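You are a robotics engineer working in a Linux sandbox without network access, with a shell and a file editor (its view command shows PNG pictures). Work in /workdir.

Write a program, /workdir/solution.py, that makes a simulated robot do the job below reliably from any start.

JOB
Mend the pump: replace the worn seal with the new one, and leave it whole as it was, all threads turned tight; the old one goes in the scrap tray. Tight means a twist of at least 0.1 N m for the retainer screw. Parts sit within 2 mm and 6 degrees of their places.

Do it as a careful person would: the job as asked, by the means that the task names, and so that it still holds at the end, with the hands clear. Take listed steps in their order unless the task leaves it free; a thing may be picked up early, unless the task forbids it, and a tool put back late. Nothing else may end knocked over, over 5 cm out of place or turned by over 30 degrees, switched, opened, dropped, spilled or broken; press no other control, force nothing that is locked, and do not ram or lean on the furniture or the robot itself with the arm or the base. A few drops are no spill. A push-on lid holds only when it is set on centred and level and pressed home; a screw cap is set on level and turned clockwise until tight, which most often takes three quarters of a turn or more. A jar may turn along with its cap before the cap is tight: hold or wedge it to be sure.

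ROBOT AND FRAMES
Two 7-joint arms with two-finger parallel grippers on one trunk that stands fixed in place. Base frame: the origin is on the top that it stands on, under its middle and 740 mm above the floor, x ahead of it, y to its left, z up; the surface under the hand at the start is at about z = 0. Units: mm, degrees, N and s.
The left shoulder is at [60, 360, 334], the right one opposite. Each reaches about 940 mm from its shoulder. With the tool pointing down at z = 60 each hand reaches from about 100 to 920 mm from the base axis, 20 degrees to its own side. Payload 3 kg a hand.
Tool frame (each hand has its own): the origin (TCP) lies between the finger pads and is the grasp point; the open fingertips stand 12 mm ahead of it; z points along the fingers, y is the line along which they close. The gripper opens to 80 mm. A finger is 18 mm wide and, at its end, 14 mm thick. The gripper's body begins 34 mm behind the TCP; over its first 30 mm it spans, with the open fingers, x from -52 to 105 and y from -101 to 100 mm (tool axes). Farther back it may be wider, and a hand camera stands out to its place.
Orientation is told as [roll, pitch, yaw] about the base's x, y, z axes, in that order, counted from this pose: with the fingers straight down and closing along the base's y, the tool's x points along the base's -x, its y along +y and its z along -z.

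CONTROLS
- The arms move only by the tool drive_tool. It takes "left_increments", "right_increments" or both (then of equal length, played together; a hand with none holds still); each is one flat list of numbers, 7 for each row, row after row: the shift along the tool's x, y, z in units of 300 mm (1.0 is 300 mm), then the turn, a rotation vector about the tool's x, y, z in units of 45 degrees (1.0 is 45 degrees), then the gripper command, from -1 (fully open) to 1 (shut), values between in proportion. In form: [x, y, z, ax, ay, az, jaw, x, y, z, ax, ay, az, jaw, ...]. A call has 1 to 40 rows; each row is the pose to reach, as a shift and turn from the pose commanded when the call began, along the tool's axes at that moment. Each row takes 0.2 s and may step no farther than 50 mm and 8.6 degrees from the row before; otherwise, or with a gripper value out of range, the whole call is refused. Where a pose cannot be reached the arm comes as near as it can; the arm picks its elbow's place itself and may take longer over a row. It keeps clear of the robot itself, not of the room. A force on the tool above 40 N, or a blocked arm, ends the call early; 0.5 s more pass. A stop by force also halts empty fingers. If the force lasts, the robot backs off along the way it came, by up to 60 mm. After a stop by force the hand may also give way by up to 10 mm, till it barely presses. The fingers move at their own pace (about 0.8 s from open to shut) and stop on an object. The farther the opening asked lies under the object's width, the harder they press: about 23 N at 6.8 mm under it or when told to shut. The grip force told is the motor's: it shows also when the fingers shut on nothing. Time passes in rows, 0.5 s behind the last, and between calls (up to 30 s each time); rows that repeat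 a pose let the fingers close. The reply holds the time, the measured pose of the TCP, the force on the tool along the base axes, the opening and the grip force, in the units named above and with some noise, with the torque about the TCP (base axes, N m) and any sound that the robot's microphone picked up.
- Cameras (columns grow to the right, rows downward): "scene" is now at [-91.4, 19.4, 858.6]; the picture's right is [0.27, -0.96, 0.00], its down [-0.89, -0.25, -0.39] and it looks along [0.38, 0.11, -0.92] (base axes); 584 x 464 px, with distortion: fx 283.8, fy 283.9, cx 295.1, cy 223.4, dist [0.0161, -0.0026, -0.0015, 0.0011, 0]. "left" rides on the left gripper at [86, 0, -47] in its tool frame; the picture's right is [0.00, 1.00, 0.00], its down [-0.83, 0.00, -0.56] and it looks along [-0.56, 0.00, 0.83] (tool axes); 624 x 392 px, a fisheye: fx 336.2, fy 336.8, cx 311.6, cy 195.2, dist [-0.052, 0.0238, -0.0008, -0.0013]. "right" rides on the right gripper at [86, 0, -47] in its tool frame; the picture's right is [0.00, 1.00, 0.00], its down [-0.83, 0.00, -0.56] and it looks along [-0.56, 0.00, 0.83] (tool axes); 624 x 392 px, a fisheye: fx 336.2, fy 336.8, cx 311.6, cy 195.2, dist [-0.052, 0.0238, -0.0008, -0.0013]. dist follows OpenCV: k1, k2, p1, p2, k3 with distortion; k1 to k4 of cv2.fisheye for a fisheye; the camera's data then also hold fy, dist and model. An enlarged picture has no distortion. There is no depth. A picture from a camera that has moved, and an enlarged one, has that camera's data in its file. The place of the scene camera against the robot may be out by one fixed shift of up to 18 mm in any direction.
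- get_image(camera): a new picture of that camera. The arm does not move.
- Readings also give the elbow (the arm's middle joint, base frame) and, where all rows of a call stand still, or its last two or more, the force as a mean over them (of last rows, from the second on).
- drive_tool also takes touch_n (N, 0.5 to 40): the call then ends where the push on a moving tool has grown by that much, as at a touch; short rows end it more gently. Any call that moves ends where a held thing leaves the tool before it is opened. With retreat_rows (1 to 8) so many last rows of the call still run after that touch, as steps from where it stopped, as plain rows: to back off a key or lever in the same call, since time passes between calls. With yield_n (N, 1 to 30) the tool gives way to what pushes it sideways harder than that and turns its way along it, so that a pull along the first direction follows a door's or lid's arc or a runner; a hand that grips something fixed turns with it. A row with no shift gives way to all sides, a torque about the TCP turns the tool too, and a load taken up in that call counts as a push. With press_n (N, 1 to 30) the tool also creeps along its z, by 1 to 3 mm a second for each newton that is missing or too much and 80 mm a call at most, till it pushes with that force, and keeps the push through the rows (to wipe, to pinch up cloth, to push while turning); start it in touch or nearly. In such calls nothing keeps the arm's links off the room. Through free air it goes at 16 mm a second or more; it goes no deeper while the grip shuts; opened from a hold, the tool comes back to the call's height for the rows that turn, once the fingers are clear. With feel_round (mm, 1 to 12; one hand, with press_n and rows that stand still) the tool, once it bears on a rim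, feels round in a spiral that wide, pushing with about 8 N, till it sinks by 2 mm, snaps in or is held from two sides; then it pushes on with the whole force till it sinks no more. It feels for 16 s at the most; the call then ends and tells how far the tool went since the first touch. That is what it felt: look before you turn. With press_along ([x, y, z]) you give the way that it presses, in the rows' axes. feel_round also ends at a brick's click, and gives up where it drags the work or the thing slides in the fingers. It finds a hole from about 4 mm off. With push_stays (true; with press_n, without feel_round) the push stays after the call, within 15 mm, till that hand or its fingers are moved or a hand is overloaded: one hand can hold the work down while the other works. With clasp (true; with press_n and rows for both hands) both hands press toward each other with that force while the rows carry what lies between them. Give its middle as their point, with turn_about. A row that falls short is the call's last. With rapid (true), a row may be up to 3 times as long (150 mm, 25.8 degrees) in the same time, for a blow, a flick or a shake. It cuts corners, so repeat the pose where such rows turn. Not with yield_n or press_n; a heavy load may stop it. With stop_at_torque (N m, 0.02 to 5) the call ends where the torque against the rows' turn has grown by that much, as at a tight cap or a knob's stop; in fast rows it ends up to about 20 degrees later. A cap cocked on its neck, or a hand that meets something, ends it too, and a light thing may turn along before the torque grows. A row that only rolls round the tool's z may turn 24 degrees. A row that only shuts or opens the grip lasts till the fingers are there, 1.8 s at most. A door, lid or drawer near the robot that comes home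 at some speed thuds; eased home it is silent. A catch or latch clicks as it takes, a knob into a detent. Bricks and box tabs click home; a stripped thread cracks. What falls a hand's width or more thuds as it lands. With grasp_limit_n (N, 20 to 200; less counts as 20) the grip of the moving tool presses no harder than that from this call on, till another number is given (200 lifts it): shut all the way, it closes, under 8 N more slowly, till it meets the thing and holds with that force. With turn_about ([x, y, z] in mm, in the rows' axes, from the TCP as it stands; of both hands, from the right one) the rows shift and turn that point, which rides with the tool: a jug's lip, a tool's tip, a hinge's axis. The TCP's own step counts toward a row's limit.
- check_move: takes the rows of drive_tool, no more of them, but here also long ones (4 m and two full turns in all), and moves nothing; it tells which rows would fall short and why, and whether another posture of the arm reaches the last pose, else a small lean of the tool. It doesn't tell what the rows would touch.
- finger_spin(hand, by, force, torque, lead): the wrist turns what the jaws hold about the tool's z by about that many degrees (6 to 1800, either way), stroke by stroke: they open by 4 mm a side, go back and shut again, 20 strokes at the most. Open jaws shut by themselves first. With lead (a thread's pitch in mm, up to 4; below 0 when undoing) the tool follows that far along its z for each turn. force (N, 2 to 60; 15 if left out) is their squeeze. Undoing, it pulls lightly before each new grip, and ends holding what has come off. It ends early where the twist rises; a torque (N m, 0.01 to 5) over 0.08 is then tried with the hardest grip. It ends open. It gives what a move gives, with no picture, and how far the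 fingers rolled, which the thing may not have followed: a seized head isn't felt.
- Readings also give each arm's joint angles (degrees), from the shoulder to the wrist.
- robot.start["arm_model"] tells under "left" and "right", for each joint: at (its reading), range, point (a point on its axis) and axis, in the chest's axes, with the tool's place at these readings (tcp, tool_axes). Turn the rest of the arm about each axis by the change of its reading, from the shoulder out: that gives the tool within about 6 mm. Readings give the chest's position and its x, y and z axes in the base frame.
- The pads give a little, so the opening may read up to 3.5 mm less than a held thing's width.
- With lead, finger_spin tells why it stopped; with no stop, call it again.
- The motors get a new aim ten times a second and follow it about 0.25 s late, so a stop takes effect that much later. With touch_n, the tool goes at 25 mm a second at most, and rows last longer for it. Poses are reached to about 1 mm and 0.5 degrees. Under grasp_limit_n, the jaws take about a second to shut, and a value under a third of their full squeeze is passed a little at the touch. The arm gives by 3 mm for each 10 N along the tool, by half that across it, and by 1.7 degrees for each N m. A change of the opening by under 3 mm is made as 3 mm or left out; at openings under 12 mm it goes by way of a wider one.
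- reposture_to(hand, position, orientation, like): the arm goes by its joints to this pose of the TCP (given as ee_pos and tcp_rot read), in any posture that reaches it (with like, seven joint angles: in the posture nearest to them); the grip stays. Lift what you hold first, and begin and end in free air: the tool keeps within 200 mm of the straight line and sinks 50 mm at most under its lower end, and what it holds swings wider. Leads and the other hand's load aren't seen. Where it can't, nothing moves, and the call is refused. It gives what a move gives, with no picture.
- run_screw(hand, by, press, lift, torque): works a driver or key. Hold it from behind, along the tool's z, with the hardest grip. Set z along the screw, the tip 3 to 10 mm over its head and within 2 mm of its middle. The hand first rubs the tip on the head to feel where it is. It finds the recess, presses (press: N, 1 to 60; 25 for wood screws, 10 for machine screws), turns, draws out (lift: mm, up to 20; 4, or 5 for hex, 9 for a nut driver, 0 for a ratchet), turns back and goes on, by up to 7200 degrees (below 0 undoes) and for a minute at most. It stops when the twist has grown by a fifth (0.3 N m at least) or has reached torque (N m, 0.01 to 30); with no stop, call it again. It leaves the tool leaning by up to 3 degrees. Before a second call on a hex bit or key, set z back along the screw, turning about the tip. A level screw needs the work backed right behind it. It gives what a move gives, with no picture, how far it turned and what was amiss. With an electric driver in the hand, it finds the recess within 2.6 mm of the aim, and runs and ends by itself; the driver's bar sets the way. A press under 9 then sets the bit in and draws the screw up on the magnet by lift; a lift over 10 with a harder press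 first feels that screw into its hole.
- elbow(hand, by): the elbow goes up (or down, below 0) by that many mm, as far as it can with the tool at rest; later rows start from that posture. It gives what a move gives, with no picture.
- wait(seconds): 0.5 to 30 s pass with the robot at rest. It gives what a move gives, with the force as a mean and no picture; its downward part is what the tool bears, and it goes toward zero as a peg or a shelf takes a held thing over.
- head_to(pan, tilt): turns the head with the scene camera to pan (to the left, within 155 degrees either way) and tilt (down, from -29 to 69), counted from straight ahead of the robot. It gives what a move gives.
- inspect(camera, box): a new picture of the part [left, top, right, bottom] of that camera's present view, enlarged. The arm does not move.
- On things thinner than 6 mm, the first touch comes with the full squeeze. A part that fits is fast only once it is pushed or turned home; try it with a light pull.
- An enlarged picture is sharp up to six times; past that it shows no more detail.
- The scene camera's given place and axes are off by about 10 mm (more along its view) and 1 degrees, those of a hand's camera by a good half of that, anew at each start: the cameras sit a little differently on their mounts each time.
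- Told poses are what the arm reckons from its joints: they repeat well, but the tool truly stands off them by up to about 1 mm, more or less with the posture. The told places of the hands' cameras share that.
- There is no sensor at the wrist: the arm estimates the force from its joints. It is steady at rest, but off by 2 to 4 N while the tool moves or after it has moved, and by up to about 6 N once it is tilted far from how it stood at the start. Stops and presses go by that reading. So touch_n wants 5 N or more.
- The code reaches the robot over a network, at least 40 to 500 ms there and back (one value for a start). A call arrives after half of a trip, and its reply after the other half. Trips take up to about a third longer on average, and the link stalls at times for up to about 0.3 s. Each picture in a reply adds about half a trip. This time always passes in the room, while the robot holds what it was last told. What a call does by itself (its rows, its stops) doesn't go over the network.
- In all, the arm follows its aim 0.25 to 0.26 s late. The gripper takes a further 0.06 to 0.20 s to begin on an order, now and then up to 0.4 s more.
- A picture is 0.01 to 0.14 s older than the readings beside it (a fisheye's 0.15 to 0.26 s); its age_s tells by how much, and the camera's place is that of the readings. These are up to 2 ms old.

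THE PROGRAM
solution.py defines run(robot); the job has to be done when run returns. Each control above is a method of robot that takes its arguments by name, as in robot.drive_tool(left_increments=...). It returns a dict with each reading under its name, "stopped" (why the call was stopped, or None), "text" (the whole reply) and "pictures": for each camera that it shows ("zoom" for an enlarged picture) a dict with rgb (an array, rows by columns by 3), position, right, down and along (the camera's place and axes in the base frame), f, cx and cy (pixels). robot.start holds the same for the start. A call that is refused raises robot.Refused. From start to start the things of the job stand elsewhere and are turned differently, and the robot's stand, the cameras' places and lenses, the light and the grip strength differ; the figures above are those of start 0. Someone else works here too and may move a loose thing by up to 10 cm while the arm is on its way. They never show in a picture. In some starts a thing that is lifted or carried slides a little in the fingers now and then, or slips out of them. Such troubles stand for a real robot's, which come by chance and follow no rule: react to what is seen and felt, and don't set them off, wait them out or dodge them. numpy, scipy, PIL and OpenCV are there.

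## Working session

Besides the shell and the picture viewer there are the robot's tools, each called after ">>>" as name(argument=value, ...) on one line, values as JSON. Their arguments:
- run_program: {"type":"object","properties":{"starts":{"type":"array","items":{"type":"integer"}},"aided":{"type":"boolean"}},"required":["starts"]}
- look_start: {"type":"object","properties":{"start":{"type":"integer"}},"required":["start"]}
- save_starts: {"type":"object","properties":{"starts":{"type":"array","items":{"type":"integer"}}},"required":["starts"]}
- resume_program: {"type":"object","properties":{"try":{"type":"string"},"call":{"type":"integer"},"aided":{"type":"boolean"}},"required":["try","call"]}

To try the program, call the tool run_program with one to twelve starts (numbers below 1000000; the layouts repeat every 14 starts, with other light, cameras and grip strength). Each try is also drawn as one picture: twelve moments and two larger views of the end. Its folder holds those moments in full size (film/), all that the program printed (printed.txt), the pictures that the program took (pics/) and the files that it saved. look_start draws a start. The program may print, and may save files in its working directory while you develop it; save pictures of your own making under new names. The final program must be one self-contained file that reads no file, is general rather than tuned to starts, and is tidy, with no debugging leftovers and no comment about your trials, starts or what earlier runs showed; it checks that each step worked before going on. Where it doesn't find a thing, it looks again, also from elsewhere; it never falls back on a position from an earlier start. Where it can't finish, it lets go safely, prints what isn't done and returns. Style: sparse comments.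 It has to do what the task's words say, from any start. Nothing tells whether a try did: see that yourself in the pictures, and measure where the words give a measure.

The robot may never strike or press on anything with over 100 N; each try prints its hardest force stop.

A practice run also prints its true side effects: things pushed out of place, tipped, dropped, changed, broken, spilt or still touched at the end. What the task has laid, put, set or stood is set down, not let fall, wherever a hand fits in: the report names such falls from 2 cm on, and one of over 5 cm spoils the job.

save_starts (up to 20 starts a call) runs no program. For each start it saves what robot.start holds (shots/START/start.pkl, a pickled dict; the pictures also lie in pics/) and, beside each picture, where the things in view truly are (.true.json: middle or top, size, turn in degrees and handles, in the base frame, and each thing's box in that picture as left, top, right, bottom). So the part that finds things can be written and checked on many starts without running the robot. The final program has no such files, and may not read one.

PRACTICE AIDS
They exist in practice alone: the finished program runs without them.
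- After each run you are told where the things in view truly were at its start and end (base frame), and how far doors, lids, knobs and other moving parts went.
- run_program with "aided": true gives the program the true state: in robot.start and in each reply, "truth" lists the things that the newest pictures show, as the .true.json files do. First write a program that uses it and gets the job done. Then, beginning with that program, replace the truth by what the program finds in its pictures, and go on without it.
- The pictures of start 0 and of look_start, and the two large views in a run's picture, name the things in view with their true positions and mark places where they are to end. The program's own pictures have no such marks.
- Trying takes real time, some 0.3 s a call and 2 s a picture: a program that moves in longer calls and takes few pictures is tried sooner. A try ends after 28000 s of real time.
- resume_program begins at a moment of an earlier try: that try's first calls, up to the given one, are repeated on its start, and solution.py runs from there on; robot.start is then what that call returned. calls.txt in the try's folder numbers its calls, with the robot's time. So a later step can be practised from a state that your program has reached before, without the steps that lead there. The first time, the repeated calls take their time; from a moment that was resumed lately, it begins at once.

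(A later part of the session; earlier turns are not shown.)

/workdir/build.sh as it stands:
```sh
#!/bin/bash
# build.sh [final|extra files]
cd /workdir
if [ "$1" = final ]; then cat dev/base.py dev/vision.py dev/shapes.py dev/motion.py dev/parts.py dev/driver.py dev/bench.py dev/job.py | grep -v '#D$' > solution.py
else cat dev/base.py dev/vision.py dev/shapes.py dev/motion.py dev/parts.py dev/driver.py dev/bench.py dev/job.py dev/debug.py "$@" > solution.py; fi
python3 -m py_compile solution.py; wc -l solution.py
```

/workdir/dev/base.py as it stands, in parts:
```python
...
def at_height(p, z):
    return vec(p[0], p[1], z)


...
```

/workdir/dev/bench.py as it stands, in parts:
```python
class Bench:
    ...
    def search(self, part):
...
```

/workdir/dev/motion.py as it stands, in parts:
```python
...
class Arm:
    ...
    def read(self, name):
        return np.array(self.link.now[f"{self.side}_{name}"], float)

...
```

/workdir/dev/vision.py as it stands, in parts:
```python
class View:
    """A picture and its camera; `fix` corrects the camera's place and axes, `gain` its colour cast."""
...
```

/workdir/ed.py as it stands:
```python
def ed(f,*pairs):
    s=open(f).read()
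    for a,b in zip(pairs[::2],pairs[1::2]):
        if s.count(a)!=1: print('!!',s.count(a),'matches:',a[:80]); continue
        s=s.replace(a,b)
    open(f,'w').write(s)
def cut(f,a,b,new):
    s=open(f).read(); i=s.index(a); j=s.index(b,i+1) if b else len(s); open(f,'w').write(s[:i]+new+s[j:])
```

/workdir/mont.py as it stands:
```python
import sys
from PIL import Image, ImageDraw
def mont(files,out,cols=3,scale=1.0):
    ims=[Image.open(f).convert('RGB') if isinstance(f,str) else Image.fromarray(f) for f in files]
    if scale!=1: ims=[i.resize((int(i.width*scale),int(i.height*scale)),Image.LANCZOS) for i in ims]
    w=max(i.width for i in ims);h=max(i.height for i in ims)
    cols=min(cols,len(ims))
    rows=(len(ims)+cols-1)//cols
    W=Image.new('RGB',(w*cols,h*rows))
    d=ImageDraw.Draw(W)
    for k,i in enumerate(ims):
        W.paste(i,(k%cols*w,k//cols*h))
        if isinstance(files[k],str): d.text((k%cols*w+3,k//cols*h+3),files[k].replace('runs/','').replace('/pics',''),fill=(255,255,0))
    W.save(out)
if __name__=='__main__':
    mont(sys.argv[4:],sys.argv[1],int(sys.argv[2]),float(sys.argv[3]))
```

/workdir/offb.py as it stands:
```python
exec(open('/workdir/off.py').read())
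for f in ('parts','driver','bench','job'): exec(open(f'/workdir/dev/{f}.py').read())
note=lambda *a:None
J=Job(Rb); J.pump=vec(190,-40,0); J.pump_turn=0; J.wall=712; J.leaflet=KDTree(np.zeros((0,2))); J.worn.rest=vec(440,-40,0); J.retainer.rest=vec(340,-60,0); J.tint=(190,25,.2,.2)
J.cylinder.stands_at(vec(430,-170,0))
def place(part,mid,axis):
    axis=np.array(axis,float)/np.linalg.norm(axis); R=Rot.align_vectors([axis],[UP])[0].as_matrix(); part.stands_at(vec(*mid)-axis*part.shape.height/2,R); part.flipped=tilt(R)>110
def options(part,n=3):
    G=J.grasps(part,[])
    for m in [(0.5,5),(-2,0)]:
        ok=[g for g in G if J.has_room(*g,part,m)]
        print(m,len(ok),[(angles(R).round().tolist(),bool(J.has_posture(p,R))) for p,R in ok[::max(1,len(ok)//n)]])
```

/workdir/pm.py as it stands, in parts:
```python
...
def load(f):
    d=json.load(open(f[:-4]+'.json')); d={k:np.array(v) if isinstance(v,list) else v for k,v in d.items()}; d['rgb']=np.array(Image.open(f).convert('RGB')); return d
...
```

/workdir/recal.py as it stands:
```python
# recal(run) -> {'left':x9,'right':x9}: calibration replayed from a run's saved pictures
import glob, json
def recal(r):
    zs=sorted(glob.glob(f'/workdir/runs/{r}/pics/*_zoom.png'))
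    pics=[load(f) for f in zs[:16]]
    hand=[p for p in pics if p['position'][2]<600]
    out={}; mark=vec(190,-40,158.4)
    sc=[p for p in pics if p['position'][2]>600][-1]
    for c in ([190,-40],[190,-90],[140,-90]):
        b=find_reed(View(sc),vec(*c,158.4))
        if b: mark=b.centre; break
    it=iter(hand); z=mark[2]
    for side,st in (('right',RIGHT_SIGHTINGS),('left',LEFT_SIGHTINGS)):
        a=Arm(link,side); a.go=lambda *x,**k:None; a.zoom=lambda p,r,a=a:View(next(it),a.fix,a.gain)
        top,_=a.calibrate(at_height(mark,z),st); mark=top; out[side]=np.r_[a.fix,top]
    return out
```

```bash
cd /workdir && cat dev/driver.py; awk '{print $1,$2,$4}' runs/047_start7003/calls.txt | grep -v -e drive_tool -e reposture -e check_move | tr '\n' ';'
```

```text
class Driver:
    """The electric driver, worked by the right hand; the left one pushes its bar."""

    name, opening = "driver", 62

    def __init__(self, job):
        self.job, self.link, self.left, self.right = job, job.link, job.left, job.right
        self.held, self.fell, self.hole = False, False, np.full(3, np.inf)

    @staticmethod
    def upright(yaw):
        """The hand leans on the upright driver, so that its camera sees the bit past the bar."""
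        return frame(yaw, -6)

    def plumb(self, R):
        """The nearest axes of the hand with which the bit points straight down."""
        return Rot.from_rotvec(np.cross(UP, R @ self.tip) / self.reach).as_matrix() @ R

    def check(self):
        if not self.right.holds(42):
            raise Dropped("the driver left the hand")

    def stand_by(self, yaw):
        return self.job.pump + [220, -20, 440], self.upright(yaw)

    def go_to_block(self):
        self.job.park()
        self.right.swing(self.stand_by(140))

    def leave_block(self, R):
        self.right.go(self.hole + [15, -80, 240], R)
        self.right.straighten()
        self.right.follow([(self.hole + [20, -160, 380], R), self.stand_by(140)])

    def withdraw(self):
        if distance(self.right.p[:2], self.hole[:2]) < 170:
            self.leave_block(self.right.R)
        self.right.swing(HOLDING if self.held else AWAY)

    def find(self):
        for y in (200, 320, 80):
            self.right.go(vec(250, y, 350), frame(180))
            cross = find_cross(self.right.look(), self.right.level(vec(230, y + 100), DRIVER_TOP), 250)
            cross = cross and find_cross(self.right.zoom(cross[0], 40), cross[0], 30)
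            if cross:
                return cross
        raise Trouble("the driver is not to be found")

    def grip(self, top, R):
        arm = self.right
        arm.go(top + UP * 18, R, rest=0)
        arm.go(top - UP * 28, R, step=5, touch_n=15)
        arm.grip(0)
        self.held, self.reach = arm.holds(42) and arm.p[2] < top[2] - 20, 220 + arm.p[2] - top[2]
        if not self.held:
            arm.grip(self.opening)
            arm.go(top + UP * 45, R, step=15)
        return self.held

    def take_from_block(self):
        arm = self.right
        arm.opening = 80
        self.go_to_block()
        for _ in range(4):
            top, turn = self.find()
            self.hole, R = arm.level(top, BLOCK_TOP), self.upright(180 + turn)
            arm.go(self.hole + [15, -80, 240], R)
            arm.reposture(ELBOW_OUT)
            arm.go(top + UP * 45, R)
            cross = find_cross(arm.zoom(top, 45), top, 30)
            if cross:
                self.hole, self.R = arm.level(cross[0], BLOCK_TOP), self.upright(180 + cross[1])
                note("cross", cross[0].round(1), round(cross[1], 1))  #D
                if self.grip(cross[0], self.R):
                    arm.rise(80, step=8)
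                    self.check()
                    return self.leave_block(self.R)
        raise Trouble("the driver cannot be gripped")

    def find_fallen(self, near):
        for view, _ in self.job.lookouts(near):
            handle = find_handle(view, self.left.level(view.eye, 38), 450)
            if handle:
                aside = (self.job.worn.rest - handle[0]) * 0.25 * (not self.job.far(handle[0]))
                handle = find_handle(self.job.look_down(handle[0], aside, 130), handle[0], 130)
            if handle:
                return handle
        return None

    def pick_up(self, middle, tipwards):
        """Lifts the lying driver with the left hand; tells whether it can be handed over, and where it is held."""
        job, arm = self.job, self.left
        leans = sorted(product((2, 25, -25, 45, -45), (0, 22, -22)), key=lambda lean: abs(lean[0]) + 2 * abs(lean[1]))
        grips = [(arm.level(middle + tipwards * along, 22 + 0.4 * abs(roll)),
                  frame(bearing(tipwards), 0, roll) @ DOWN @ frame(turn, pitch))
                 for (pitch, roll), along, turn in product(leans, (42, 15, -15, -42), (180, 0))]
        arm.opening = self.opening
        p, R = job.choose(grips, self)
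        job.travel(p + UP * 120, R)
        arm.go(p, R, step=5, touch_n=14)
        good = R is grips[0][1] and distance(arm.p, p) < 5
        if arm.p[2] < p[2] + 20:
            arm.grip(0, 22)
        if arm.holds(42):
            arm.grip(0)
        arm.go(arm.p + R[:, 2] * 70 / R[2, 2], step=6, rest=3)
        return good and arm.holds(42), (p - middle) @ tipwards

    def green_end(self):
        """The way of the bar's green end, in the left hand's axes."""
        arm = self.left
        bar, ways = arm.p + arm.R[:, 0] * 19.5, np.array([[0, 1, 0], [0, -1, 0], [0, 0, -1]])
        spots = bar + (19 * ways[:, None] + stroke((-9, 0, 0), (9, 0, 0), 1)) @ arm.R.T
        colours = arm.zoom(bar, 40).colours(spots)
        green = (tinted(colours, *GREEN).sum(1) - tinted(colours, *RED).sum(1)) @ ways
        note("!!! green", green, tinted(colours, *GREEN).sum(1), tinted(colours, *RED).sum(1))  #D
        return green * (abs(green) == abs(green).max())

    def hand_over(self):
        left, right, green = self.left, self.right, self.green_end()
        if not green.any():
            return False
        self.job.stand_back()
        left.swing(PASSING_DRIVER)
        top, R, sights = left.p + UP * 98, self.upright(bearing(-left.R @ green)), []
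        right.opening = self.opening
        right.swing((top + [0, -160, 70], R))
        for aside in (45, 0):
            right.go(top + UP * 50 - R[:, 0] * aside, R)
            view = right.zoom(top, 45)
            cross = find_cross(view, top, 30)
            sights += [(view.eye, cross[0])] if cross else []
        note("!!! hand-over", top.round(1), len(sights) == 2 and meeting(*sights).round(1), true("electric cross screwdriver"))  #D
        if left.holds(42) and len(sights) == 2 and self.grip(meeting(*sights), R):
            left.grip(80)
            left.go(left.p - left.R[:, 2] * 110, step=15)
        right.go(right.p - [0, 100, 0])
        self.job.stand_back()
        return self.held

    def fetch(self):
        job, arm, handle = self.job, self.left, None
        if self.fell:
            lost = self.right.p if arm.p[2] > 300 else arm.p
            self.withdraw()
            job.come_to_pump()
            handle = self.find_fallen(lost)
        if not handle:
            return self.take_from_block()
        middle, tipwards, side = handle
        good, along = self.pick_up(middle, tipwards)
        x, _, z = tipwards @ arm.R
        if not (good and self.hand_over()):
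            # Propped on its bar, the driver lies on an edge; it is then rolled to bring its pad up.
            roll, aside = (0, -10) if arm.holds(42) else (18 * side, 20)
            R = frame(0, 0, roll) @ DOWN @ frame(180 * (x > 0), np.degrees(np.arctan(z / x)))
            self.withdraw()
            arm.rise(max(300 - arm.p[2], 10), step=15)
            job.put_down(arm, job.pump + [178 + along, aside, 0], R)
            raise Dropped("the driver is laid in the open for a better grip")

    def use(self, work, *args):
        """Does a piece of work with the driver, taking it up again if it slips out."""
        self.job.stand_back()
        for _ in range(8):
            try:
                if not self.held:
                    self.fetch()
                return work(*args)
            except Dropped:
                note("!!! dropped driver", self.right.p)  #D
                self.held, self.fell, self.right.opening = False, True, 80
        raise Trouble("the driver does not stay in the hand")

    def measure(self):
        """Finds the bit's tip in the hand and the way that the bar is set, against the bare bench."""
        arm = self.right
        self.check()
        p, R, depth = arm.p, arm.R @ self.upright(0).T @ DOWN, self.reach - 98
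        view = arm.zoom(p + R @ [0, 0, self.reach - 25], 50)
        rgb, grid = view.plan(p + R @ [20, 0, depth], 22, 0.1, R)
        bars = [blob for blob in blobs(tinted(rgb, *GREEN), grid, 5) if blob.width > 3 and blob.length > 7]
        if not bars:
            raise Trouble("the driver's bar is not to be seen")
        bar = (max(bars, key=lambda blob: len(blob.points)).points - p) @ R
        end = bar[:, 0].max()
        self.inward = np.ptp(bar[:, 0]) < 12.5
        lean = vec(end - (20.1 if self.inward else 30.1), 0.65 * bar[bar[:, 0] > end - 4, 1].mean(), depth) / depth
        bit = Fit(view, BIT, p + R @ lean * self.reach, [4.5, 2.5], R @ FLIP)
        self.tip = (bit.p - p if bit.score > 0.35 else R @ lean * self.reach) @ arm.R
        note("tip", (lean * self.reach).round(1), ((bit.p - p) @ R).round(1), round(bit.score, 2), np.ptp(bar[:, 0]).round(1), true_tip(arm, R))  #D

    def set_way(self, inward):
        for attempt in range(4):
            self.right.swing(self.stand_by(90))
            self.measure()
            if self.inward == inward:
                return
            self.push_bar(1 if inward else -1, 12 + 3 * attempt)
        raise Trouble("the driver's bar does not shift")

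    def push_bar(self, sign, force):
        left, right = self.left, self.right
        R = self.upright(-15)
        bar, ahead, push = STATION + R @ self.tip * (1 - 102.5 / self.reach), heading(-105), sign * heading(-15)
        right.swing((STATION - [0, 100, 0], R))
        self.job.stand_back()
        left.opening = 80
        left.swing((bar - ahead * 110, REACHING))
        right.go(STATION, R)
        around = bar - UP * 3 - ahead * 4
        left.go(around - ahead * 30 - push * 3, REACHING, rest=0)
        if not left.go(around - push * 3, REACHING, step=5, touch_n=12, rest=0):
            left.go(around + push * 6, REACHING, step=5, rest=0)
            left.go(around + push * 26, REACHING, step=1.5, touch_n=force, rest=0)
            note("switch", ((left.p - around) @ push).round(1), self.link.heard("click"))  #D
            left.go(around + push * 5, REACHING, step=5, rest=0)
        left.go(bar - ahead * 110, REACHING)
        right.go(STATION - [0, 100, 0], R)
        self.job.stand_back()

    def find_head(self, height):
        """The screw's head if it stands at this height, and the height that it seems to have."""
        arm, pump = self.right, self.job.pump
        arm.go(at_height(pump, self.reach + 190), self.upright(90))
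        view = arm.zoom(arm.level(pump, 145), 32)
        retainer = Fit(view, RETAINER, arm.level(pump, RETAINER_SEAT), [8, 8])
        head = Fit(view, HEAD, arm.level(retainer.p, height), [5, 5])
        if min(retainer.score, head.score) < 0.3:
            raise Trouble("the screw is not to be seen")
        seen = meeting((view.eye, head.p), (retainer.p, retainer.p + UP))[2] - arm.table
        note("head", (head.p - pump).round(1), seen.round(1))  #D
        return head.p, seen

    def run_on(self, head, inward):
        """Presses the bit on the screw till it goes no farther; tells whether the clutch slipped."""
        arm, R = self.right, self.plumb(self.upright(90))
        p, clicked = head - R @ self.tip, False
        arm.go(p + UP * 16, R, step=10, rest=0)
        if not arm.go(p + UP * 4, R, step=3, touch_n=7, rest=0):
            arm.go(p - UP * 14, R, step=1, touch_n=6, rest=0)
        zs = [round(arm.p[2] - p[2], 1)]  #D
        if arm.p[2] - p[2] > 2.5:
            self.reach += arm.p[2] - p[2] + 1
        for k in range(7):
            z = arm.p[2]
            arm.press(14, 2)
            clicked |= self.link.heard("click")
            zs.append((round(arm.p[2] - p[2], 1), arm.read("ft_torque")[2], int(clicked)))  #D
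            if k > 0 and abs(arm.p[2] - z) < 0.4:
                break
        note("screw", *zs, round(arm.p[2] - arm.table - self.reach + 2.7, 1), (arm.p - p)[:2].round(1))  #D
        arm.go(arm.p + UP * 2, turned(3 if inward else 0) @ arm.R, step=1, rest=0)
        arm.rise(10, step=2, rest=0)
        arm.rise(20, step=8, rest=0)
        return clicked

    def drive(self, inward):
        before, after = (SCREW_LOOSE, SCREW_TIGHT) if inward else (SCREW_TIGHT, SCREW_LOOSE)
        for nudge in (0, 0, 2, -2, 4, -4):
            self.set_way(inward)
            head, seen = self.find_head(before)
            if abs(seen - after) < 2:
                head, _ = self.find_head(after)
            clicked = self.run_on(head + [0, nudge, 0], inward)
            _, seen = self.find_head(after)
            if clicked == inward and abs(seen - after) < 3:
                return
        raise Trouble("the screw does not go " + ("tight" if inward else "loose"))

    def find_hole(self):
        for shift in (0, -60, 50):
            self.right.go(self.hole + [15, shift - 80, 240], self.R)
            for p in sweep(self.right.look(), HOLE, self.hole, 130):
                view = self.right.zoom(p, 20)
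                hole = Fit(view, HOLE, p, [4, 4])
                if hole.score > 0.4 and tinted(view.colours(hole.p + circle(14, 0)), *ORANGE).mean() > 0.8:
                    return hole.p
        raise Trouble("the hole in the tool block is not to be found")

    def put_back(self):
        self.set_way(inward=False)
        arm, R = self.right, self.plumb(self.R)
        self.go_to_block()
        arm.follow([(self.hole + [20, -160, 380], R), (self.hole + [15, -80, 240], R)])
        arm.reposture(ELBOW_OUT)
        for _ in range(3):
            self.hole = self.find_hole()
            arm.go(self.hole + UP * 35 - R @ self.tip, R)
            hole = Fit(arm.zoom(self.hole, 20), HOLE, self.hole, [8, 8])
            if hole.score < 0.35:
                continue
            p = hole.p - R @ self.tip
            arm.go(p + UP * 10, R, step=8, rest=0)
            for _ in range(3):
                arm.go(p - UP * 70, R, step=3, touch_n=9, rest=0)
                note("driver down", (arm.p - p).round(1), arm.read("contact_force"))  #D
                if p[2] - arm.p[2] > 58:
                    break
                if p[2] - arm.p[2] < 8:
                    arm.press(6, 1, feel_round=4)
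            if p[2] - arm.p[2] > 50:
                arm.grip(80)
                self.held = False
                arm.rise(80, step=15, rest=0)
                return self.withdraw()
            arm.go(p + UP * 35, R, step=8)
        raise Trouble("the driver does not go into its block")
1 0.4 inspect;4 5.4 inspect;6 9.4 inspect;8 12.1 inspect;10 15.8 inspect;12 18.1 inspect;18 35.1 inspect;20 39.7 inspect;22 42.1 inspect;24 45.6 inspect;26 48.2 inspect;28 51.2 get_image;30 54.7 get_image;36 66.8 inspect;38 68.8 inspect;50 92.8 inspect;59 118.4 get_image;60 118.9 inspect;64 125.8 inspect;74 148.1 inspect;76 151.1 inspect;86 168.4 inspect;90 174.7 inspect;92 177.7 inspect;102 194.9 inspect;106 201.2 inspect;108 204.2 inspect;118 221.9 inspect;122 228.2 inspect;124 231.2 inspect;135 252.2 inspect;145 276.6 inspect;147 278.4 inspect;152 289.3 inspect;157 296.6 inspect;162 307.5 inspect;167 314.7 inspect;172 325.7 inspect;177 333.4 inspect;182 344.3 inspect;187 351.6 inspect;192 362.6 inspect;200 376.0 inspect;202 379.4 inspect;213 403.5 get_image;215 406.2 get_image;222 419.6 get_image;225 422.1 inspect;228 424.8 inspect;229 429.2 get_image;233 435.6 get_image;235 438.3 get_image;241 454.2 inspect;247 463.5 get_image;248 464.1 inspect;251 468.1 inspect;262 488.9 inspect;268 498.5 inspect;271 502.4 inspect;278 515.3 inspect;285 528.6 inspect;298 561.2 get_image;301 564.6 inspect;326 638.4 get_image;329 641.4 inspect;350 706.3 get_image;353 709.3 inspect;375 775.7 get_image;378 778.7 inspect;401 846.6 get_image;404 849.6 inspect;426 915.8 get_image;429 918.8 inspect;444 958.2 get_image;447 961.2 inspect;453 976.2 inspect;461 1000.1 inspect;463 1002.2 inspect;475 1028.9 inspect;492 1071.0 inspect;494 1074.0 inspect;505 1094.4 inspect;509 1100.6 inspect;526 1141.9 inspect;533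 1158.5 get_image;534 1159.0 inspect;536 1161.4 inspect;552 1204.9 inspect;555 1209.2 inspect;562 1223.7 inspect;569 1243.6 inspect;
```

```bash
cd /workdir && cat > cm.py <<'E'
# cm.py cols scale RUN:call,call  (for runs without a log)
import sys,glob
from mont import mont
def callmap(r):
    ns=[int(l.split()[0]) for l in open(f'/workdir/runs/{r}/calls.txt') if l.split()[3] in('inspect','get_image')]
    fs=sorted(glob.glob(f'/workdir/runs/{r}/pics/*.png'),key=lambda f:int(f.split('/')[-1].split('_')[0]))
    return dict(zip(ns,fs[len(fs)-len(ns):]))
if __name__=='__main__':
    fs=[]
    for a in sys.argv[3:]:
        r,ns=a.split(':'); m=callmap(r); fs+=[m[int(n)][9:] for n in ns.split(',')]
    mont(fs,'pics/m.png',int(sys.argv[1]),float(sys.argv[2]))
E
python3 cm.py 6 0.42 047_start7003:74,76,86,92,102,108,118,124,135,268,271,278,285,298,301,326,329,353,378,404,429,447,453,461
```

```text
(no output)
```

View /workdir/pics/m.png

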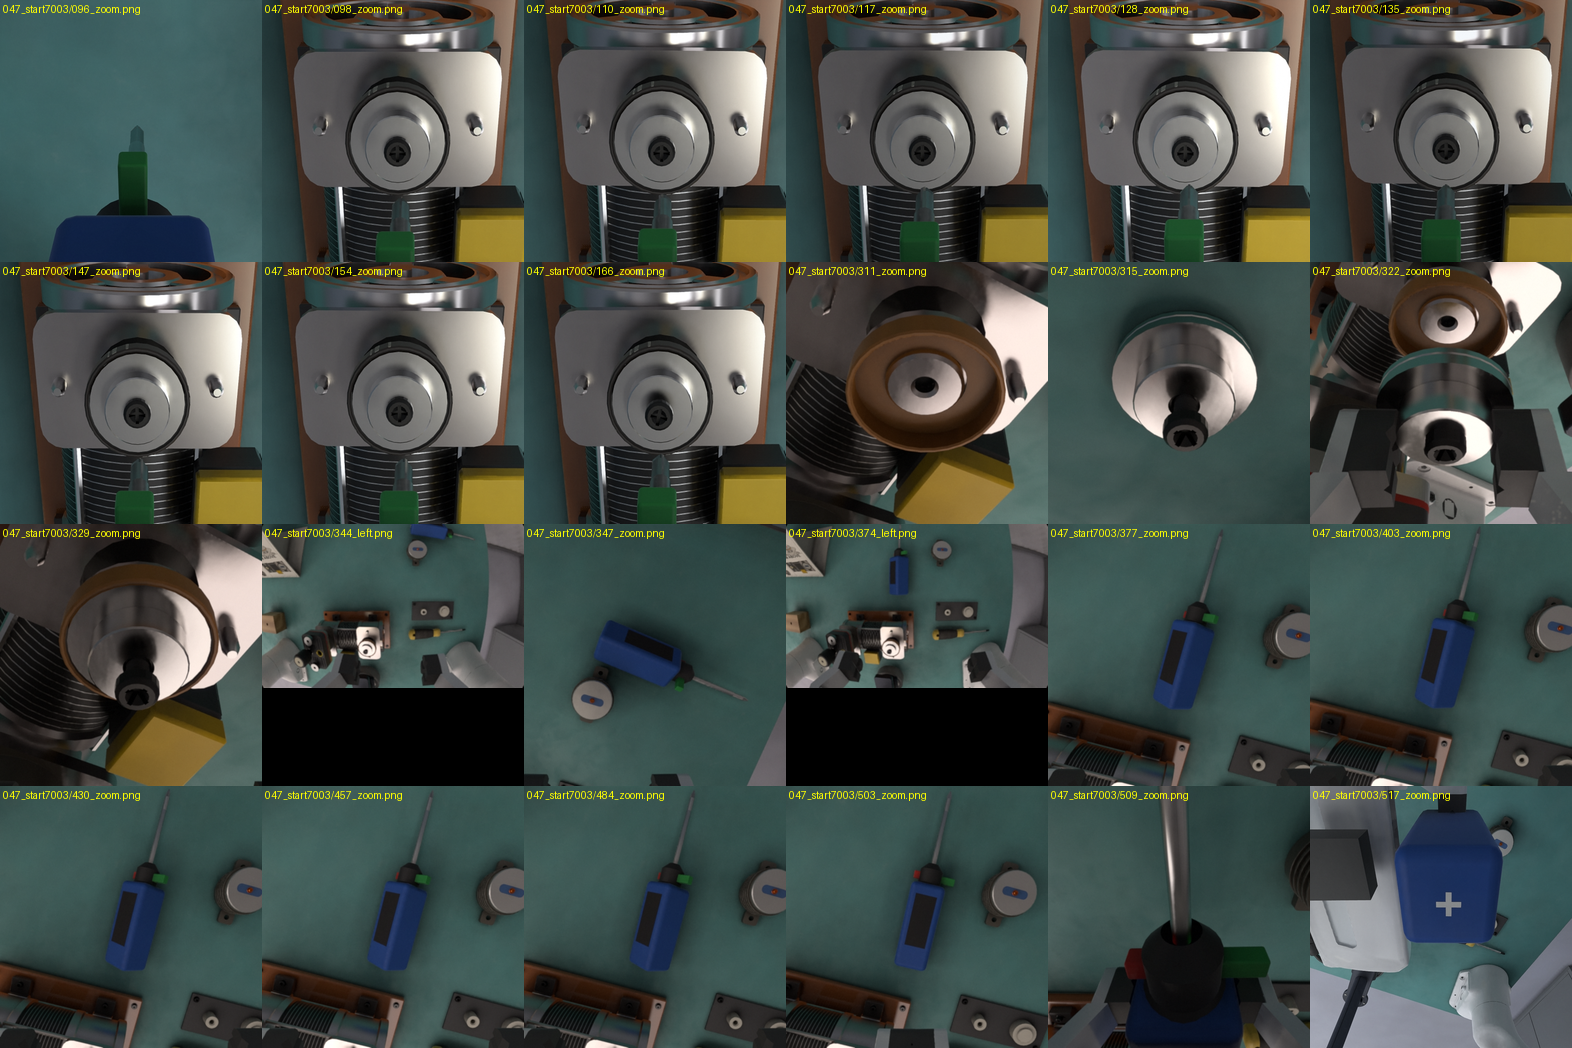

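```bash
cd /workdir && sed -n 72,104p runs/047_start7003/calls.txt | tr '\n' ';'; cat > solution.py <<E
def run(robot):
    s=robot.start
    print({k:s[k] for k in s if k.startswith('right_')})
    o=robot.get_image(camera='right')
    for t in o['truth']:
        if any(w in t['name'] for w in ('electric','retainer screw','way bar')): print({k:v for k,v in t.items() if k not in('box','size')})
E
python3 - <<'E'
exec(open('offb.py').read()); exec(open('recal.py').read())
F=recal('047_start7003'); print({k:v.round(3).tolist() for k,v in F.items()})
E
grep -h -A0 -e '>>.* tip' -e '>>.* screw ' runs/045_start18[0-3]/log.txt | cut -c1-200
```

```text
72 145.1 s reposture_to;73 147.8 s drive_tool;74 148.1 s inspect;75 150.8 s drive_tool;76 151.1 s inspect;77 152.8 s drive_tool;78 154.6 s drive_tool;79 156.9 s drive_tool;80 159.7 s drive_tool;81 162.5 s drive_tool;82 163.7 s drive_tool;83 165.5 s drive_tool;84 166.9 s drive_tool;85 168.1 s drive_tool;86 168.4 s inspect;87 170.4 s reposture_to;88 172.8 s drive_tool;89 174.4 s reposture_to;90 174.7 s inspect;91 177.4 s drive_tool;92 177.7 s inspect;93 179.5 s drive_tool;94 181.1 s drive_tool;95 183.3 s drive_tool;96 186.2 s drive_tool;97 189.0 s drive_tool;98 190.2 s drive_tool;99 192.0 s drive_tool;100 193.4 s drive_tool;101 194.6 s drive_tool;102 194.9 s inspect;103 196.8 s reposture_to;104 199.2 s drive_tool;{'right': [1.9, 1.234, -5.219, 0.761, -0.177, 0.022, 189.729, -38.699, 160.029], 'left': [2.083, -0.921, 5.02, 0.104, 0.205, -0.329, 189.856, -39.522, 159.016]}
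   >>75 tip [  3.5   2.5 191.5] [  3.7   4.  191.5] 0.77 21.6 [  4.6   4.2 192.3]
--
   >>83 screw -3.6 (0.4, -0.04, 0) (2.2, -0.03, 0) (2.1, -0.05, 0) 154.9 [0.3 0.6]
--
   >>195 screw in True
--
   >>200 tip [  3.9  -0.  191.5] [  4.1   0.6 191.5] 0.76 21.6 [  5.2  -0.1 192.3]
--
   >>217 tip [  1.   -0.7 191.5] [  0.5  -0.5 191.5] 0.79 11.4 [  1.1  -0.8 192.4]
--
   >>225 screw -0.7 (-4.2, -0.04, 0) (-10.1, 0.05, 0) (-10.2, 0.22, 1) 148.5 [0.3 0.7]
--
   >>234 tip [  3.3  -0.  191.5] [  3.9   0.3 191.5] 0.77 11.6 [  4.7  -0.5 191.6]
--
   >>251 tip [  3.3   0.1 191.5] [  4.1   0.3 191.5] 0.76 21.6 [  5.3  -0.3 191.6]
--
   >>76 tip [ -3.9  -2.1 192.6] [ -3.3  -1.3 192.6] 0.82 19.5 [ -3.9  -0.5 193.5]
--
   >>84 screw -2.9 (1.2, -0.19, 0) (2.9, -0.04, 0) (2.9, -0.21, 0) 155.6 [0.7 0.4]
--
   >>207 screw in True
--
   >>213 tip [ -3.1  -2.1 192.6] [ -2.3  -1.5 192.6] 0.77 19.5 [ -2.7  -0.7 193.1]
--
   >>230 tip [ -5.9  -1.3 192.6] [ -5.1  -0.8 192.6] 0.8 9.4 [ -5.4   0.2 192.9]
--
   >>237 screw -2.4 (-2.7, -0.3, 0) (-3.1, -0.08, 0) 155.7 [0.  0.4]
--
   >>246 tip [ -6.1  -1.4 192.6] [ -4.8  -1.  192.6] 0.8 9.3 [ -5.1   0.  193. ]
--
   >>254 screw -4.2 (-6.9, -0.01, 0) (-9.1, 0.43, 1) (-9.1, 0.25, 1) 149.7 [0.8 0.5]
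--
   >>263 tip [ -4.3  -1.7 192.6] [ -3.7  -1.1 192.6] 0.83 9.4 [ -5.2  -0.  192.7]
--
   >>280 tip [  2.   -2.  192.6] [  3.3  -1.5 192.6] 0.8 19.6 [  2.2   0.1 192.9]
--
   >>99 tip [ -0.2  -1.2 190.9] [ -2.2  -1.  190.9] 0.84 20.3 [ -4.1   0.3 191.6]
--
   >>107 screw -1.0 (1.2, 0.04, 0) (3.9, -0.02, 0) (3.9, -0.05, 0) 156.6 [0.1 0.9]
--
   >>210 screw in True
--
   >>216 tip [  1.6  -1.2 190.9] [ -0.3  -1.  190.9] 0.84 20.3 [ -2.3   0.4 191.5]
--
   >>233 tip [  1.4  -0.8 190.9] [ -0.3  -0.6 190.9] 0.82 10.2 [ -2.3   0.  191.7]
--
   >>241 screw 0.8 (-4.1, 0.17, 0) (-8.3, 0.37, 0) (-8.4, 0.43, 1) 150.3 [-0.1  0.2]
--
   >>250 tip [  2.1  -1.2 190.9] [  0.7  -0.9 190.9] 0.72 10.3 [ -0.9   0.9 191.1]
--
   >>267 tip [  3.9  -1.1 190.9] [  2.2  -1.  190.9] 0.77 20.4 [  0.6  -0.  191.8]
--
   >>77 tip [ -2.2   1.  192.3] [ -1.8   1.3 192.3] 0.83 20.9 [ -0.7   1.8 191.2]
--
   >>85 screw -2.6 (1.3, -0.11, 0) (3.2, -0.22, 0) (3.2, -0.23, 0) 155.9 [0.4 0.3]
--
   >>198 screw in True
--
   >>204 tip [ -2.    0.8 192.3] [ -1.2   0.7 192.3] 0.82 21.0 [ -1.4   0.7 191.2]
--
   >>221 tip [ -2.9   0.7 192.3] [ -1.8   0.7 192.3] 0.82 10.9 [ -1.9   0.8 192. ]
--
   >>229 screw -2.8 (-5.8, -0.1, 0) (-8.9, 0.36, 0) (-9.0, 0.05, 1) 149.7 [0.2 0.7]
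--
   >>238 tip [ -2.4   0.6 192.3] [ -1.5   0.6 192.3] 0.87 10.9 [ -1.    0.4 191.8]
--
   >>255 tip [ -1.6   0.6 192.3] [ -1.2   0.5 192.3] 0.83 21.0 [ -0.3   0.3 190.9]
```

>>> resume_program(try="047_start7003", call=79, aided=true)

```text
start 7003: the program ran to its end; ended at 157 s after 1 calls; force stops 0; side effects: rs block power is still touched; picture: runs/053_start7003/film.png
truly, at the start (base frame, mm): new seal middle [250.0, -260.0, 20.0], turned -90.0 degrees; finned cylinder middle [190.0, -40.0, 134.0], turned -90.0 degrees; scrap tray top [250.0, 600.0, 4.0], turned -180.0 degrees; cup seal leaflet middle [492.0, 430.0, 133.0], turned -96.0 degrees; electric cross screwdriver middle [211.0, 390.0, 159.0], turned -90.0 degrees
truly, at the end (base frame, mm): new seal middle [250.0, -260.0, 20.0], turned -90.0 degrees; seal retainer middle [190.0, -40.0, 139.0], turned -90.0 degrees; finned cylinder middle [430.0, -170.0, 24.0], turned -90.0 degrees; retainer screw middle [190.0, -40.0, 137.0], turned -90.0 degrees; worn seal middle [190.0, -40.0, 134.0], turned -90.0 degrees; scrap tray top [250.0, 600.0, 4.0], turned -180.0 degrees; electric cross screwdriver middle [191.0, -38.0, 303.0], turned -179.0 degrees; way bar (green end pushed in: it drives in; red: o middle [191.0, -43.0, 253.0], slid to -5.0 (shut -5.0, open 5.0); electric cross screwdriver shaft middle [192.0, -39.0, 199.0], turned to 0.0 degrees (shut 0.0, open 360.0); returned twin pump middle [181.0, 20.0, 120.0], turned -90.0 degrees; cross screwdriver middle [180.0, -251.0, 15.0], turned -89.0 degrees
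truly, parts that move: way bar (green end pushed in: it drives in; red: o slides from -5 (shut) to 5 (open) mm: -5 at the start, -5 to -5 on the way, -5 at the end; electric cross screwdriver shaft turns from 0 (shut) to 360 (open) degrees: 0 at the start, 0 to 0 on the way, 0 at the end
{'right_ee_pos': [190.3, -37.3, 344.1], 'right_tcp_rot': [-0.7, -5.3, 90.3], 'right_contact_force': [-0.7, 0.0, -3.8], 'right_ft_torque': [-0.31, 0.02, -0.08], 'right_finger_gap': 42.0, 'right_grasp_force': 33.6, 'right_joint angles': [43.5, -43.2, 21.6, 154.4, 18.7, 62.9, -38.0], 'right_elbow': [-77.1, -448.1, 617.0]}
{'name': 'retainer screw', 'centre': [190.0, -40.0, 137.0], 'yaw': -90.0, 'tilt': 0, 'foot_top_z': [124.0, 150.0]}
{'name': 'electric cross screwdriver', 'centre': [191.0, -38.0, 303.0], 'yaw': -179.0, 'tilt': 1, 'foot_top_z': [236.0, 371.0]}
{'name': 'way bar (green end pushed in: it drives in; red: o', 'centre': [191.0, -43.0, 253.0], 'moves': 'slides', 'axis': [-0.01, 1.0, -0.01], 'now': -5.0, 'shut_open': [-5.0, 5.0]}
{'name': 'electric cross screwdriver shaft', 'centre': [192.0, -39.0, 199.0], 'moves': 'turns', 'axis': [-0.01, 0.01, 1.0], 'pivot': [192.0, -39.0, 150.0], 'now': 0.0, 'shut_open': [0.0, 360.0]}
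```

```bash
cd /workdir && for f in runs/0[3-4]*/log.txt; do n=$(grep -c '>>[0-9]* screw [-0-9]' $f); [ $n -gt 0 ] && echo -n "$n "; done; echo; grep -c '>>[0-9]* screw [-0-9]' runs/0[3-4]*/log.txt | awk -F: '$2>2{print $1}' | while read f; do echo $f; grep -h -e '>>.* screw [-0-9]' -e 'dropped driver' $f | cut -c1-150; done | tail -70; python3 - <<'E'
exec(open('offb.py').read())
from cm import callmap
fix=np.array([1.9, 1.234, -5.219, 0.761, -0.177, 0.022]); m=callmap('047_start7003')
for n in (76,92,108):
    v=View(load(m[n]),fix); r=Fit(v,RETAINER,vec(190,-39,1.6+RETAINER_SEAT),[8,8]); h=Fit(v,HEAD,at_height(r.p,151.6),[5,5]); print(n,v.eye,r.p,h.p,h.score)
E
```

```text
3 2 2 2 2 2 1 2 2 2 2 2 2 2 2 1 1 1 1 1 2 2 2 1 1 2 1 2 1 1 2 2 1 2 1 2 2 2 2 2 2 2 3 2 2 2 2 1 1 1 1 2 2 2 2 2 2 2 2 2 2 2 2 3 2 2 2 2 2 2 3 2 2 2 2 2 1 
runs/030_start0/log.txt
   >>83 screw -0.2 (-0.2, -0.15, 0) (-0.2, -0.15, 0) 152.5 [0.9 1.2]
   >>92 !!! dropped driver [280.  -33.7 413.2]
   >>122 !!! dropped driver [ 480.1 -420.4  401.5]
   >>180 screw -2.2 (1.6, 0.12, 0) (3.5, 0.05, 0) (3.5, 0.05, 0) 156.2 [-0.1  0.3]
   >>215 screw -2.8 (-6.9, -0.16, 0) (-8.9, 0.27, 1) (-8.9, 0.26, 1) 149.9 [0.1 0.6]
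runs/036_start132/log.txt
   >>82 screw 0.1 (0.1, 0.01, 0) (-0.0, -0.04, 0) 152.7 [0.4 1.3]
   >>99 screw -2.1 (-0.2, -0.05, 0) (2.8, -0.12, 0) (2.8, -0.13, 0) 155.5 [0.2 0.6]
   >>238 screw -0.5 (-5.3, 0.01, 0) (-8.8, 0.03, 0) (-9.0, 0.34, 1) 149.7 [0.2 0.6]
runs/045_start181/log.txt
   >>84 screw -2.9 (1.2, -0.19, 0) (2.9, -0.04, 0) (2.9, -0.21, 0) 155.6 [0.7 0.4]
   >>237 screw -2.4 (-2.7, -0.3, 0) (-3.1, -0.08, 0) 155.7 [0.  0.4]
   >>254 screw -4.2 (-6.9, -0.01, 0) (-9.1, 0.43, 1) (-9.1, 0.25, 1) 149.7 [0.8 0.5]
runs/045_start188/log.txt
   >>82 screw 0.1 (0.1, 0.14, 0) (0.1, 0.07, 0) 152.8 [0.5 0.9]
   >>99 screw -2.1 (-0.4, 0.08, 0) (2.9, 0.08, 0) (2.9, 0.1, 0) 155.6 [0.4 0.7]
   >>233 screw -2.0 (-5.1, 0.15, 0) (-9.3, 0.31, 0) (-9.4, 0.34, 1) 149.4 [0.9 1.3]
76 [ 187.1 -130.1  425.8] [190.  -37.5 133.3] [190.1 -37.6 151.6] 0.9593118474657366
92 [ 187.5 -131.7  425.8] [190.  -37.5 133.3] [190.  -37.6 151.6] 0.9586066478410211
108 [ 187.3 -131.8  425.9] [189.2 -37.5 133.3] [189.2 -37.6 151.6] 0.9761922100794537
```

```bash
cd /workdir && python3 - <<'E'
from ed import *
ed('dev/driver.py','''        for nudge in (0, 0, 2, -2, 4, -4):''','''        for nudge in (0, 0), (0, 0), (0, 2), (0, -2), (1.5, 0), (-1.5, 0), (0, 4), (0, -4):''','''head + [0, nudge, 0]''','''head + [*nudge, 0]''')
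E
mkdir -p runs/x7004 && cat > runs/x7004/log.txt <<E
cal right [5.396, 1.711, 4.37, 0.138, -0.673, 0.248, 188.879, -41.142, 158.02]
cal left [-0.182, -2.681, -3.918, -0.526, -0.224, -0.274, 189.152, -40.195, 158.176]
wall 712 [185 25 0.17 0.2]
E
python3 mkres.py x7004 'job.cylinder.stands_at(vec(430,-172,-0.2)); job.fit_cylinder()' && ./build.sh dev/res.py; rm -r runs/x7004
```

```text
1734 solution.py
```

>>> resume_program(try="047_start7004", call=363)

```text
start 7004: the program ran to its end; ended at 819 s after 26 calls; force stops 0; side effects: none; picture: runs/054_start7004/film.png
truly, at the start (base frame, mm): new seal middle [250.0, -260.0, 20.0], turned -90.0 degrees; finned cylinder middle [190.0, -40.0, 134.0], turned -90.0 degrees; cup seal leaflet middle [514.0, 377.0, 133.0], turned -100.0 degrees
truly, at the end (base frame, mm): finned cylinder middle [189.0, -40.0, 134.0], turned -91.0 degrees; worn seal middle [254.0, 600.0, 8.0], turned 144.0 degrees; scrap tray top [250.0, 600.0, 4.0], turned -180.0 degrees; electric cross screwdriver middle [211.0, 388.0, 159.0], turned -90.0 degrees; cup seal leaflet middle [514.0, 377.0, 133.0], turned -100.0 degrees
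```

```bash
cd /workdir && grep -e fit -e '>>' runs/054_start7004/log.txt | grep -v TRIM | cut -c1-150
```

```text
   fit6 RETAINER 2 [188.6 -40.9 131.5] [-0.5 -0.7  0. ] tilt 0 yaw 0.0 score 0.84
   >>6 sight [ -0.5  -0.7 131.5]
   fit9 CYLINDER 2 [ 426.2 -180.    -0.2] [-3.8 -8.   0. ] tilt 0 yaw 0.0 score 0.33
   fit9 CYLINDER 2 [ 427.8 -183.    -0.2] [ 1.6 -3.   0. ] tilt 0 yaw -12.4 score 0.69
   >>14 held cylinder 0 13 False
   fit16 CYLINDER 2 [187.3 -38.1 171.4] [-1.9  1.6 -0. ] tilt 0 yaw -0.5 score 0.49
   fit16 CYLINDER 5 [189.1 -40.  172.4] [-0.1 -0.2  7.1] tilt 0 yaw -0.5 score 0.6
   >>20 install cylinder 24.4 1.4 [-0.7  1.3]
   fit23 CYLINDER 2 [188.6 -40.3 109.8] [-0.   0.5  0. ] tilt 0 yaw 0.0 score 0.68
   fit23 CYLINDER 2 [188.6 -40.3 109.8] [0.  0.1 0. ] tilt 0 yaw -1.4 score 0.71
   >>23 confirm cylinder [ -0.    0.6 109.8]
```

```bash
cd /workdir && python3 - <<'E'
import glob,re,numpy as np
np.set_printoptions(precision=1,suppress=True)
h=np.array([np.cos(np.radians(120)),np.sin(np.radians(120))])
for shape,name in (('CYLINDER','cylinder'),('RETAINER','retainer'),('SEAL','new seal')):
    print(name,'along: planar shift, score | slid shift, dz, score | pushed, z stages')
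    for f in sorted(glob.glob('runs/04[4-8]*/log.txt')):
        L=open(f).read().split('\n')
        for i,l in enumerate(L):
            if f'install {name}' in l:
                fs=[x for x in L[:i] if x.startswith('   fit') and shape in x][-2:]
                P=[(np.array(re.findall(r'\[(.*?)\]',x)[0].split(),float),np.array(re.findall(r'\[(.*?)\]',x)[1].split(),float),float(x.split()[-1])) for x in fs]
                push=np.array(re.search(r'\[(.*?)\]',l).group(1).split(),float)
                prior=P[0][0]-P[0][1]
                print(f[5:17],f"{P[0][1][:2]@h:5.1f} {P[0][2]:.2f} | {(P[1][0]-prior)[:2]@h:5.1f} {(P[1][0]-prior)[2]:5.1f} {P[1][2]:.2f} | {push@h:5.1f}", l.split(name)[1].split('[')[0])
E
```

```text
cylinder along: planar shift, score | slid shift, dz, score | pushed, z stages
044_start140  -0.3 0.60 |   0.4  -0.4 0.59 |   0.4  -0.1 -0.2 
044_start160  -0.7 0.57 |   0.2  -0.1 0.53 |   0.3  -0.2 -0.2 
044_start161   0.1 0.62 |  -0.5   0.8 0.66 |  -0.5  -0.1 -0.1 
044_start162  -1.2 0.54 |   0.3  -0.4 0.64 |  -1.3  18.9 0.1 
044_start163   0.3 0.54 |  -0.1   0.3 0.50 |   0.3  0.0 -0.2 
044_start164  -0.5 0.57 |  -0.4  -0.1 0.53 |  -0.7  -0.1 -0.1 
044_start165   0.5 0.43 |   0.3  -0.6 0.57 |   1.6  10.5 1.9 -0.1 
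044_start167   0.4 0.53 |   0.1   1.0 0.62 |   0.0  0.1 0.1 
044_start169   0.3 0.60 |   0.7  -0.4 0.63 |   1.1  26.0 -0.5 
044_start170  -0.8 0.55 |   0.0  -0.4 0.52 |  -0.9  0.0 0.0 
044_start171  -0.4 0.59 |  -0.4   0.0 0.52 |  -0.1  0.1 0.1 
045_start180   0.5 0.57 |   0.3   1.3 0.70 |   0.5  -0.1 -0.3 
045_start181  -0.5 0.61 |   0.1  -0.4 0.67 |  -0.3  0.1 0.0 
045_start182   0.0 0.68 |   0.4  -0.2 0.69 |  -0.2  0.0 -0.1 
045_start183   1.1 0.42 |   0.6  -0.9 0.59 |   2.4  26.1 2.2 -0.1 
045_start184  -1.1 0.66 |  -0.3  -0.4 0.70 |  -0.7  0.3 0.0 
045_start185  -0.5 0.64 |  -0.1   0.0 0.61 |   0.4  0.2 0.1 
045_start186  -0.4 0.59 |  -0.5   0.7 0.62 |  -0.3  0.2 0.1 
045_start187  -1.3 0.48 |   0.5  -0.8 0.68 |  -1.3  0.2 0.1 
045_start188  -0.4 0.65 |   0.5  -0.4 0.71 |  -0.2  0.2 0.0 
045_start189  -1.4 0.59 |  -0.6   0.1 0.59 |  -0.5  0.1 0.1 
045_start193  -0.7 0.65 |   0.1  -0.1 0.68 |  -0.4  -0.3 -0.4 
045_start194  -1.5 0.43 |   0.9  -1.5 0.70 |   0.4  25.8 -0.6 
048_start700  -0.5 0.59 |  -0.2   0.1 0.56 |  -0.7  0.2 0.1 
048_start700  -0.1 0.62 |  -0.6   0.6 0.65 |   0.5  -0.1 -0.3 
retainer along: planar shift, score | slid shift, dz, score | pushed, z stages
044_start140   0.1 0.51 |   0.6  -0.5 0.66 |  -0.0  5.8 0.0 
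044_start160  -0.4 0.58 |   0.3  -0.4 0.66 |  -0.7  -0.4 -0.7 
044_start161   0.9 0.54 |  -0.1   0.7 0.71 |   3.5  5.0 2.9 -0.9 
044_start162  -0.8 0.39 |   0.8  -1.2 0.60 |  -1.0  -0.2 -0.4 
044_start163  -0.3 0.64 |  -0.2   0.0 0.64 |  -0.4  5.6 -1.5 
044_start164   0.5 0.61 |   0.4   0.0 0.63 |   2.8  5.1 3.4 0.1 
044_start165  -0.6 0.55 |  -0.3  -0.1 0.62 |  -0.6  5.4 -0.6 
044_start167   1.6 0.40 |  -0.2   1.5 0.61 |   2.7  3.4 2.9 -1.4 
044_start169  -0.1 0.36 |   1.3  -1.4 0.67 |  -0.5  0.0 -0.2 
044_start170  -0.4 0.63 |   0.2  -0.3 0.65 |  -1.2  5.6 -1.2 
044_start171  -0.3 0.66 |  -0.4   0.1 0.67 |  -0.4  -0.4 -0.5 
045_start180   0.3 0.50 |  -0.7   1.0 0.69 |   0.5  5.4 -0.2 
045_start181   0.1 0.51 |   1.1  -0.7 0.66 |  -0.9  -0.3 -0.6 
045_start182   0.2 0.64 |   0.3  -0.1 0.64 |   0.2  0.5 -0.5 
045_start183  -0.7 0.47 |   0.1  -0.7 0.67 |  -1.0  5.9 -0.3 
045_start184   0.6 0.64 |   0.6   0.0 0.66 |   0.0  -0.4 -0.8 
045_start185   0.7 0.59 |   0.4   0.2 0.61 |  -0.2  3.1 -0.7 
045_start186   0.5 0.48 |  -0.8   0.9 0.63 |  -0.1  4.5 -0.9 
045_start187  -0.4 0.65 |   0.1  -0.3 0.66 |  -0.4  5.6 -2.2 
045_start188  -0.4 0.59 |   0.2  -0.5 0.69 |  -0.7  5.4 -1.8 
045_start189  -0.9 0.58 |  -0.0  -0.4 0.64 |   0.0  -0.4 -0.7 
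045_start193  -0.4 0.61 |   0.4  -0.4 0.69 |  -0.5  5.0 -1.0 
045_start194  -0.5 0.37 |   0.7  -1.3 0.66 |  -0.3  -0.3 -0.9 
048_start700   0.2 0.53 |   0.3   0.1 0.56 |  -0.4  0.2 0.1 
048_start700  -0.1 0.63 |  -0.2   0.0 0.65 |   0.1  -0.3 -0.3 
048_start700  -1.2 0.44 |  -0.4  -0.7 0.67 |  -1.2  5.7 -0.2 
new seal along: planar shift, score | slid shift, dz, score | pushed, z stages
044_start140  -1.0 0.53 |  -0.3  -0.8 0.67 |  -0.4  -0.1 
044_start160  -1.2 0.57 |  -0.7  -0.4 0.64 |  -0.6  -0.3 
044_start161   1.0 0.66 |   0.6   0.3 0.69 |  -0.1  -0.1 
044_start162  -0.7 0.60 |  -0.3  -0.4 0.66 |  -0.2  -0.5 
044_start163   0.4 0.65 |   0.8  -0.3 0.69 |  -0.5  -0.1 
044_start164  -0.1 0.59 |  -0.2  -0.1 0.66 |  -0.2  -1.5 
044_start165   0.0 0.65 |   0.5  -0.2 0.66 |  -0.5  -0.2 
044_start167  -0.5 0.59 |  -0.8   0.3 0.62 |  -0.2  2.0 -6.1 
044_start169   0.6 0.48 |   2.0  -1.5 0.66 |  -0.9  0.2 
044_start170  -1.1 0.56 |  -0.2  -0.7 0.66 |  -0.3  -1.5 
044_start171  -0.2 0.59 |   0.2  -0.4 0.69 |  -0.1  -2.1 
045_start180   1.9 0.50 |  -0.1   0.7 0.64 |   0.2  -0.7 
045_start181  -0.0 0.55 |   1.1  -1.1 0.66 |  -0.6  -0.1 
045_start182  -0.4 0.58 |  -0.1  -0.3 0.63 |  -0.4  -0.2 
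045_start183   0.3 0.56 |   1.2  -0.8 0.66 |  -0.7  -0.4 
045_start184   0.1 0.55 |   0.2  -0.4 0.66 |  -0.1  -0.2 
045_start185   0.1 0.58 |   0.7  -0.5 0.65 |  -0.5  -0.4 
045_start186  -1.0 0.62 |  -1.4   0.3 0.66 |  -0.0  0.0 
045_start187  -0.6 0.51 |   0.0  -0.6 0.62 |  -0.5  -0.5 
045_start188  -0.4 0.54 |   0.6  -1.2 0.66 |  -0.5  -0.8 
045_start189   0.3 0.53 |   1.2  -0.7 0.64 |  -0.4  0.0 
045_start193  -1.2 0.52 |  -0.3  -1.0 0.68 |  -0.4  0.0 
045_start194  -1.5 0.48 |   1.6  -1.7 0.62 |  -0.3  2.1 -19.9 
048_start700   0.6 0.55 |   0.7  -0.2 0.63 |  -0.7  0.2 
048_start700  -0.2 0.56 |   0.1  -0.6 0.65 |  -0.1  0.4 
048_start700   0.3 0.62 |   0.0   0.2 0.66 |  -0.2  -0.0 
```

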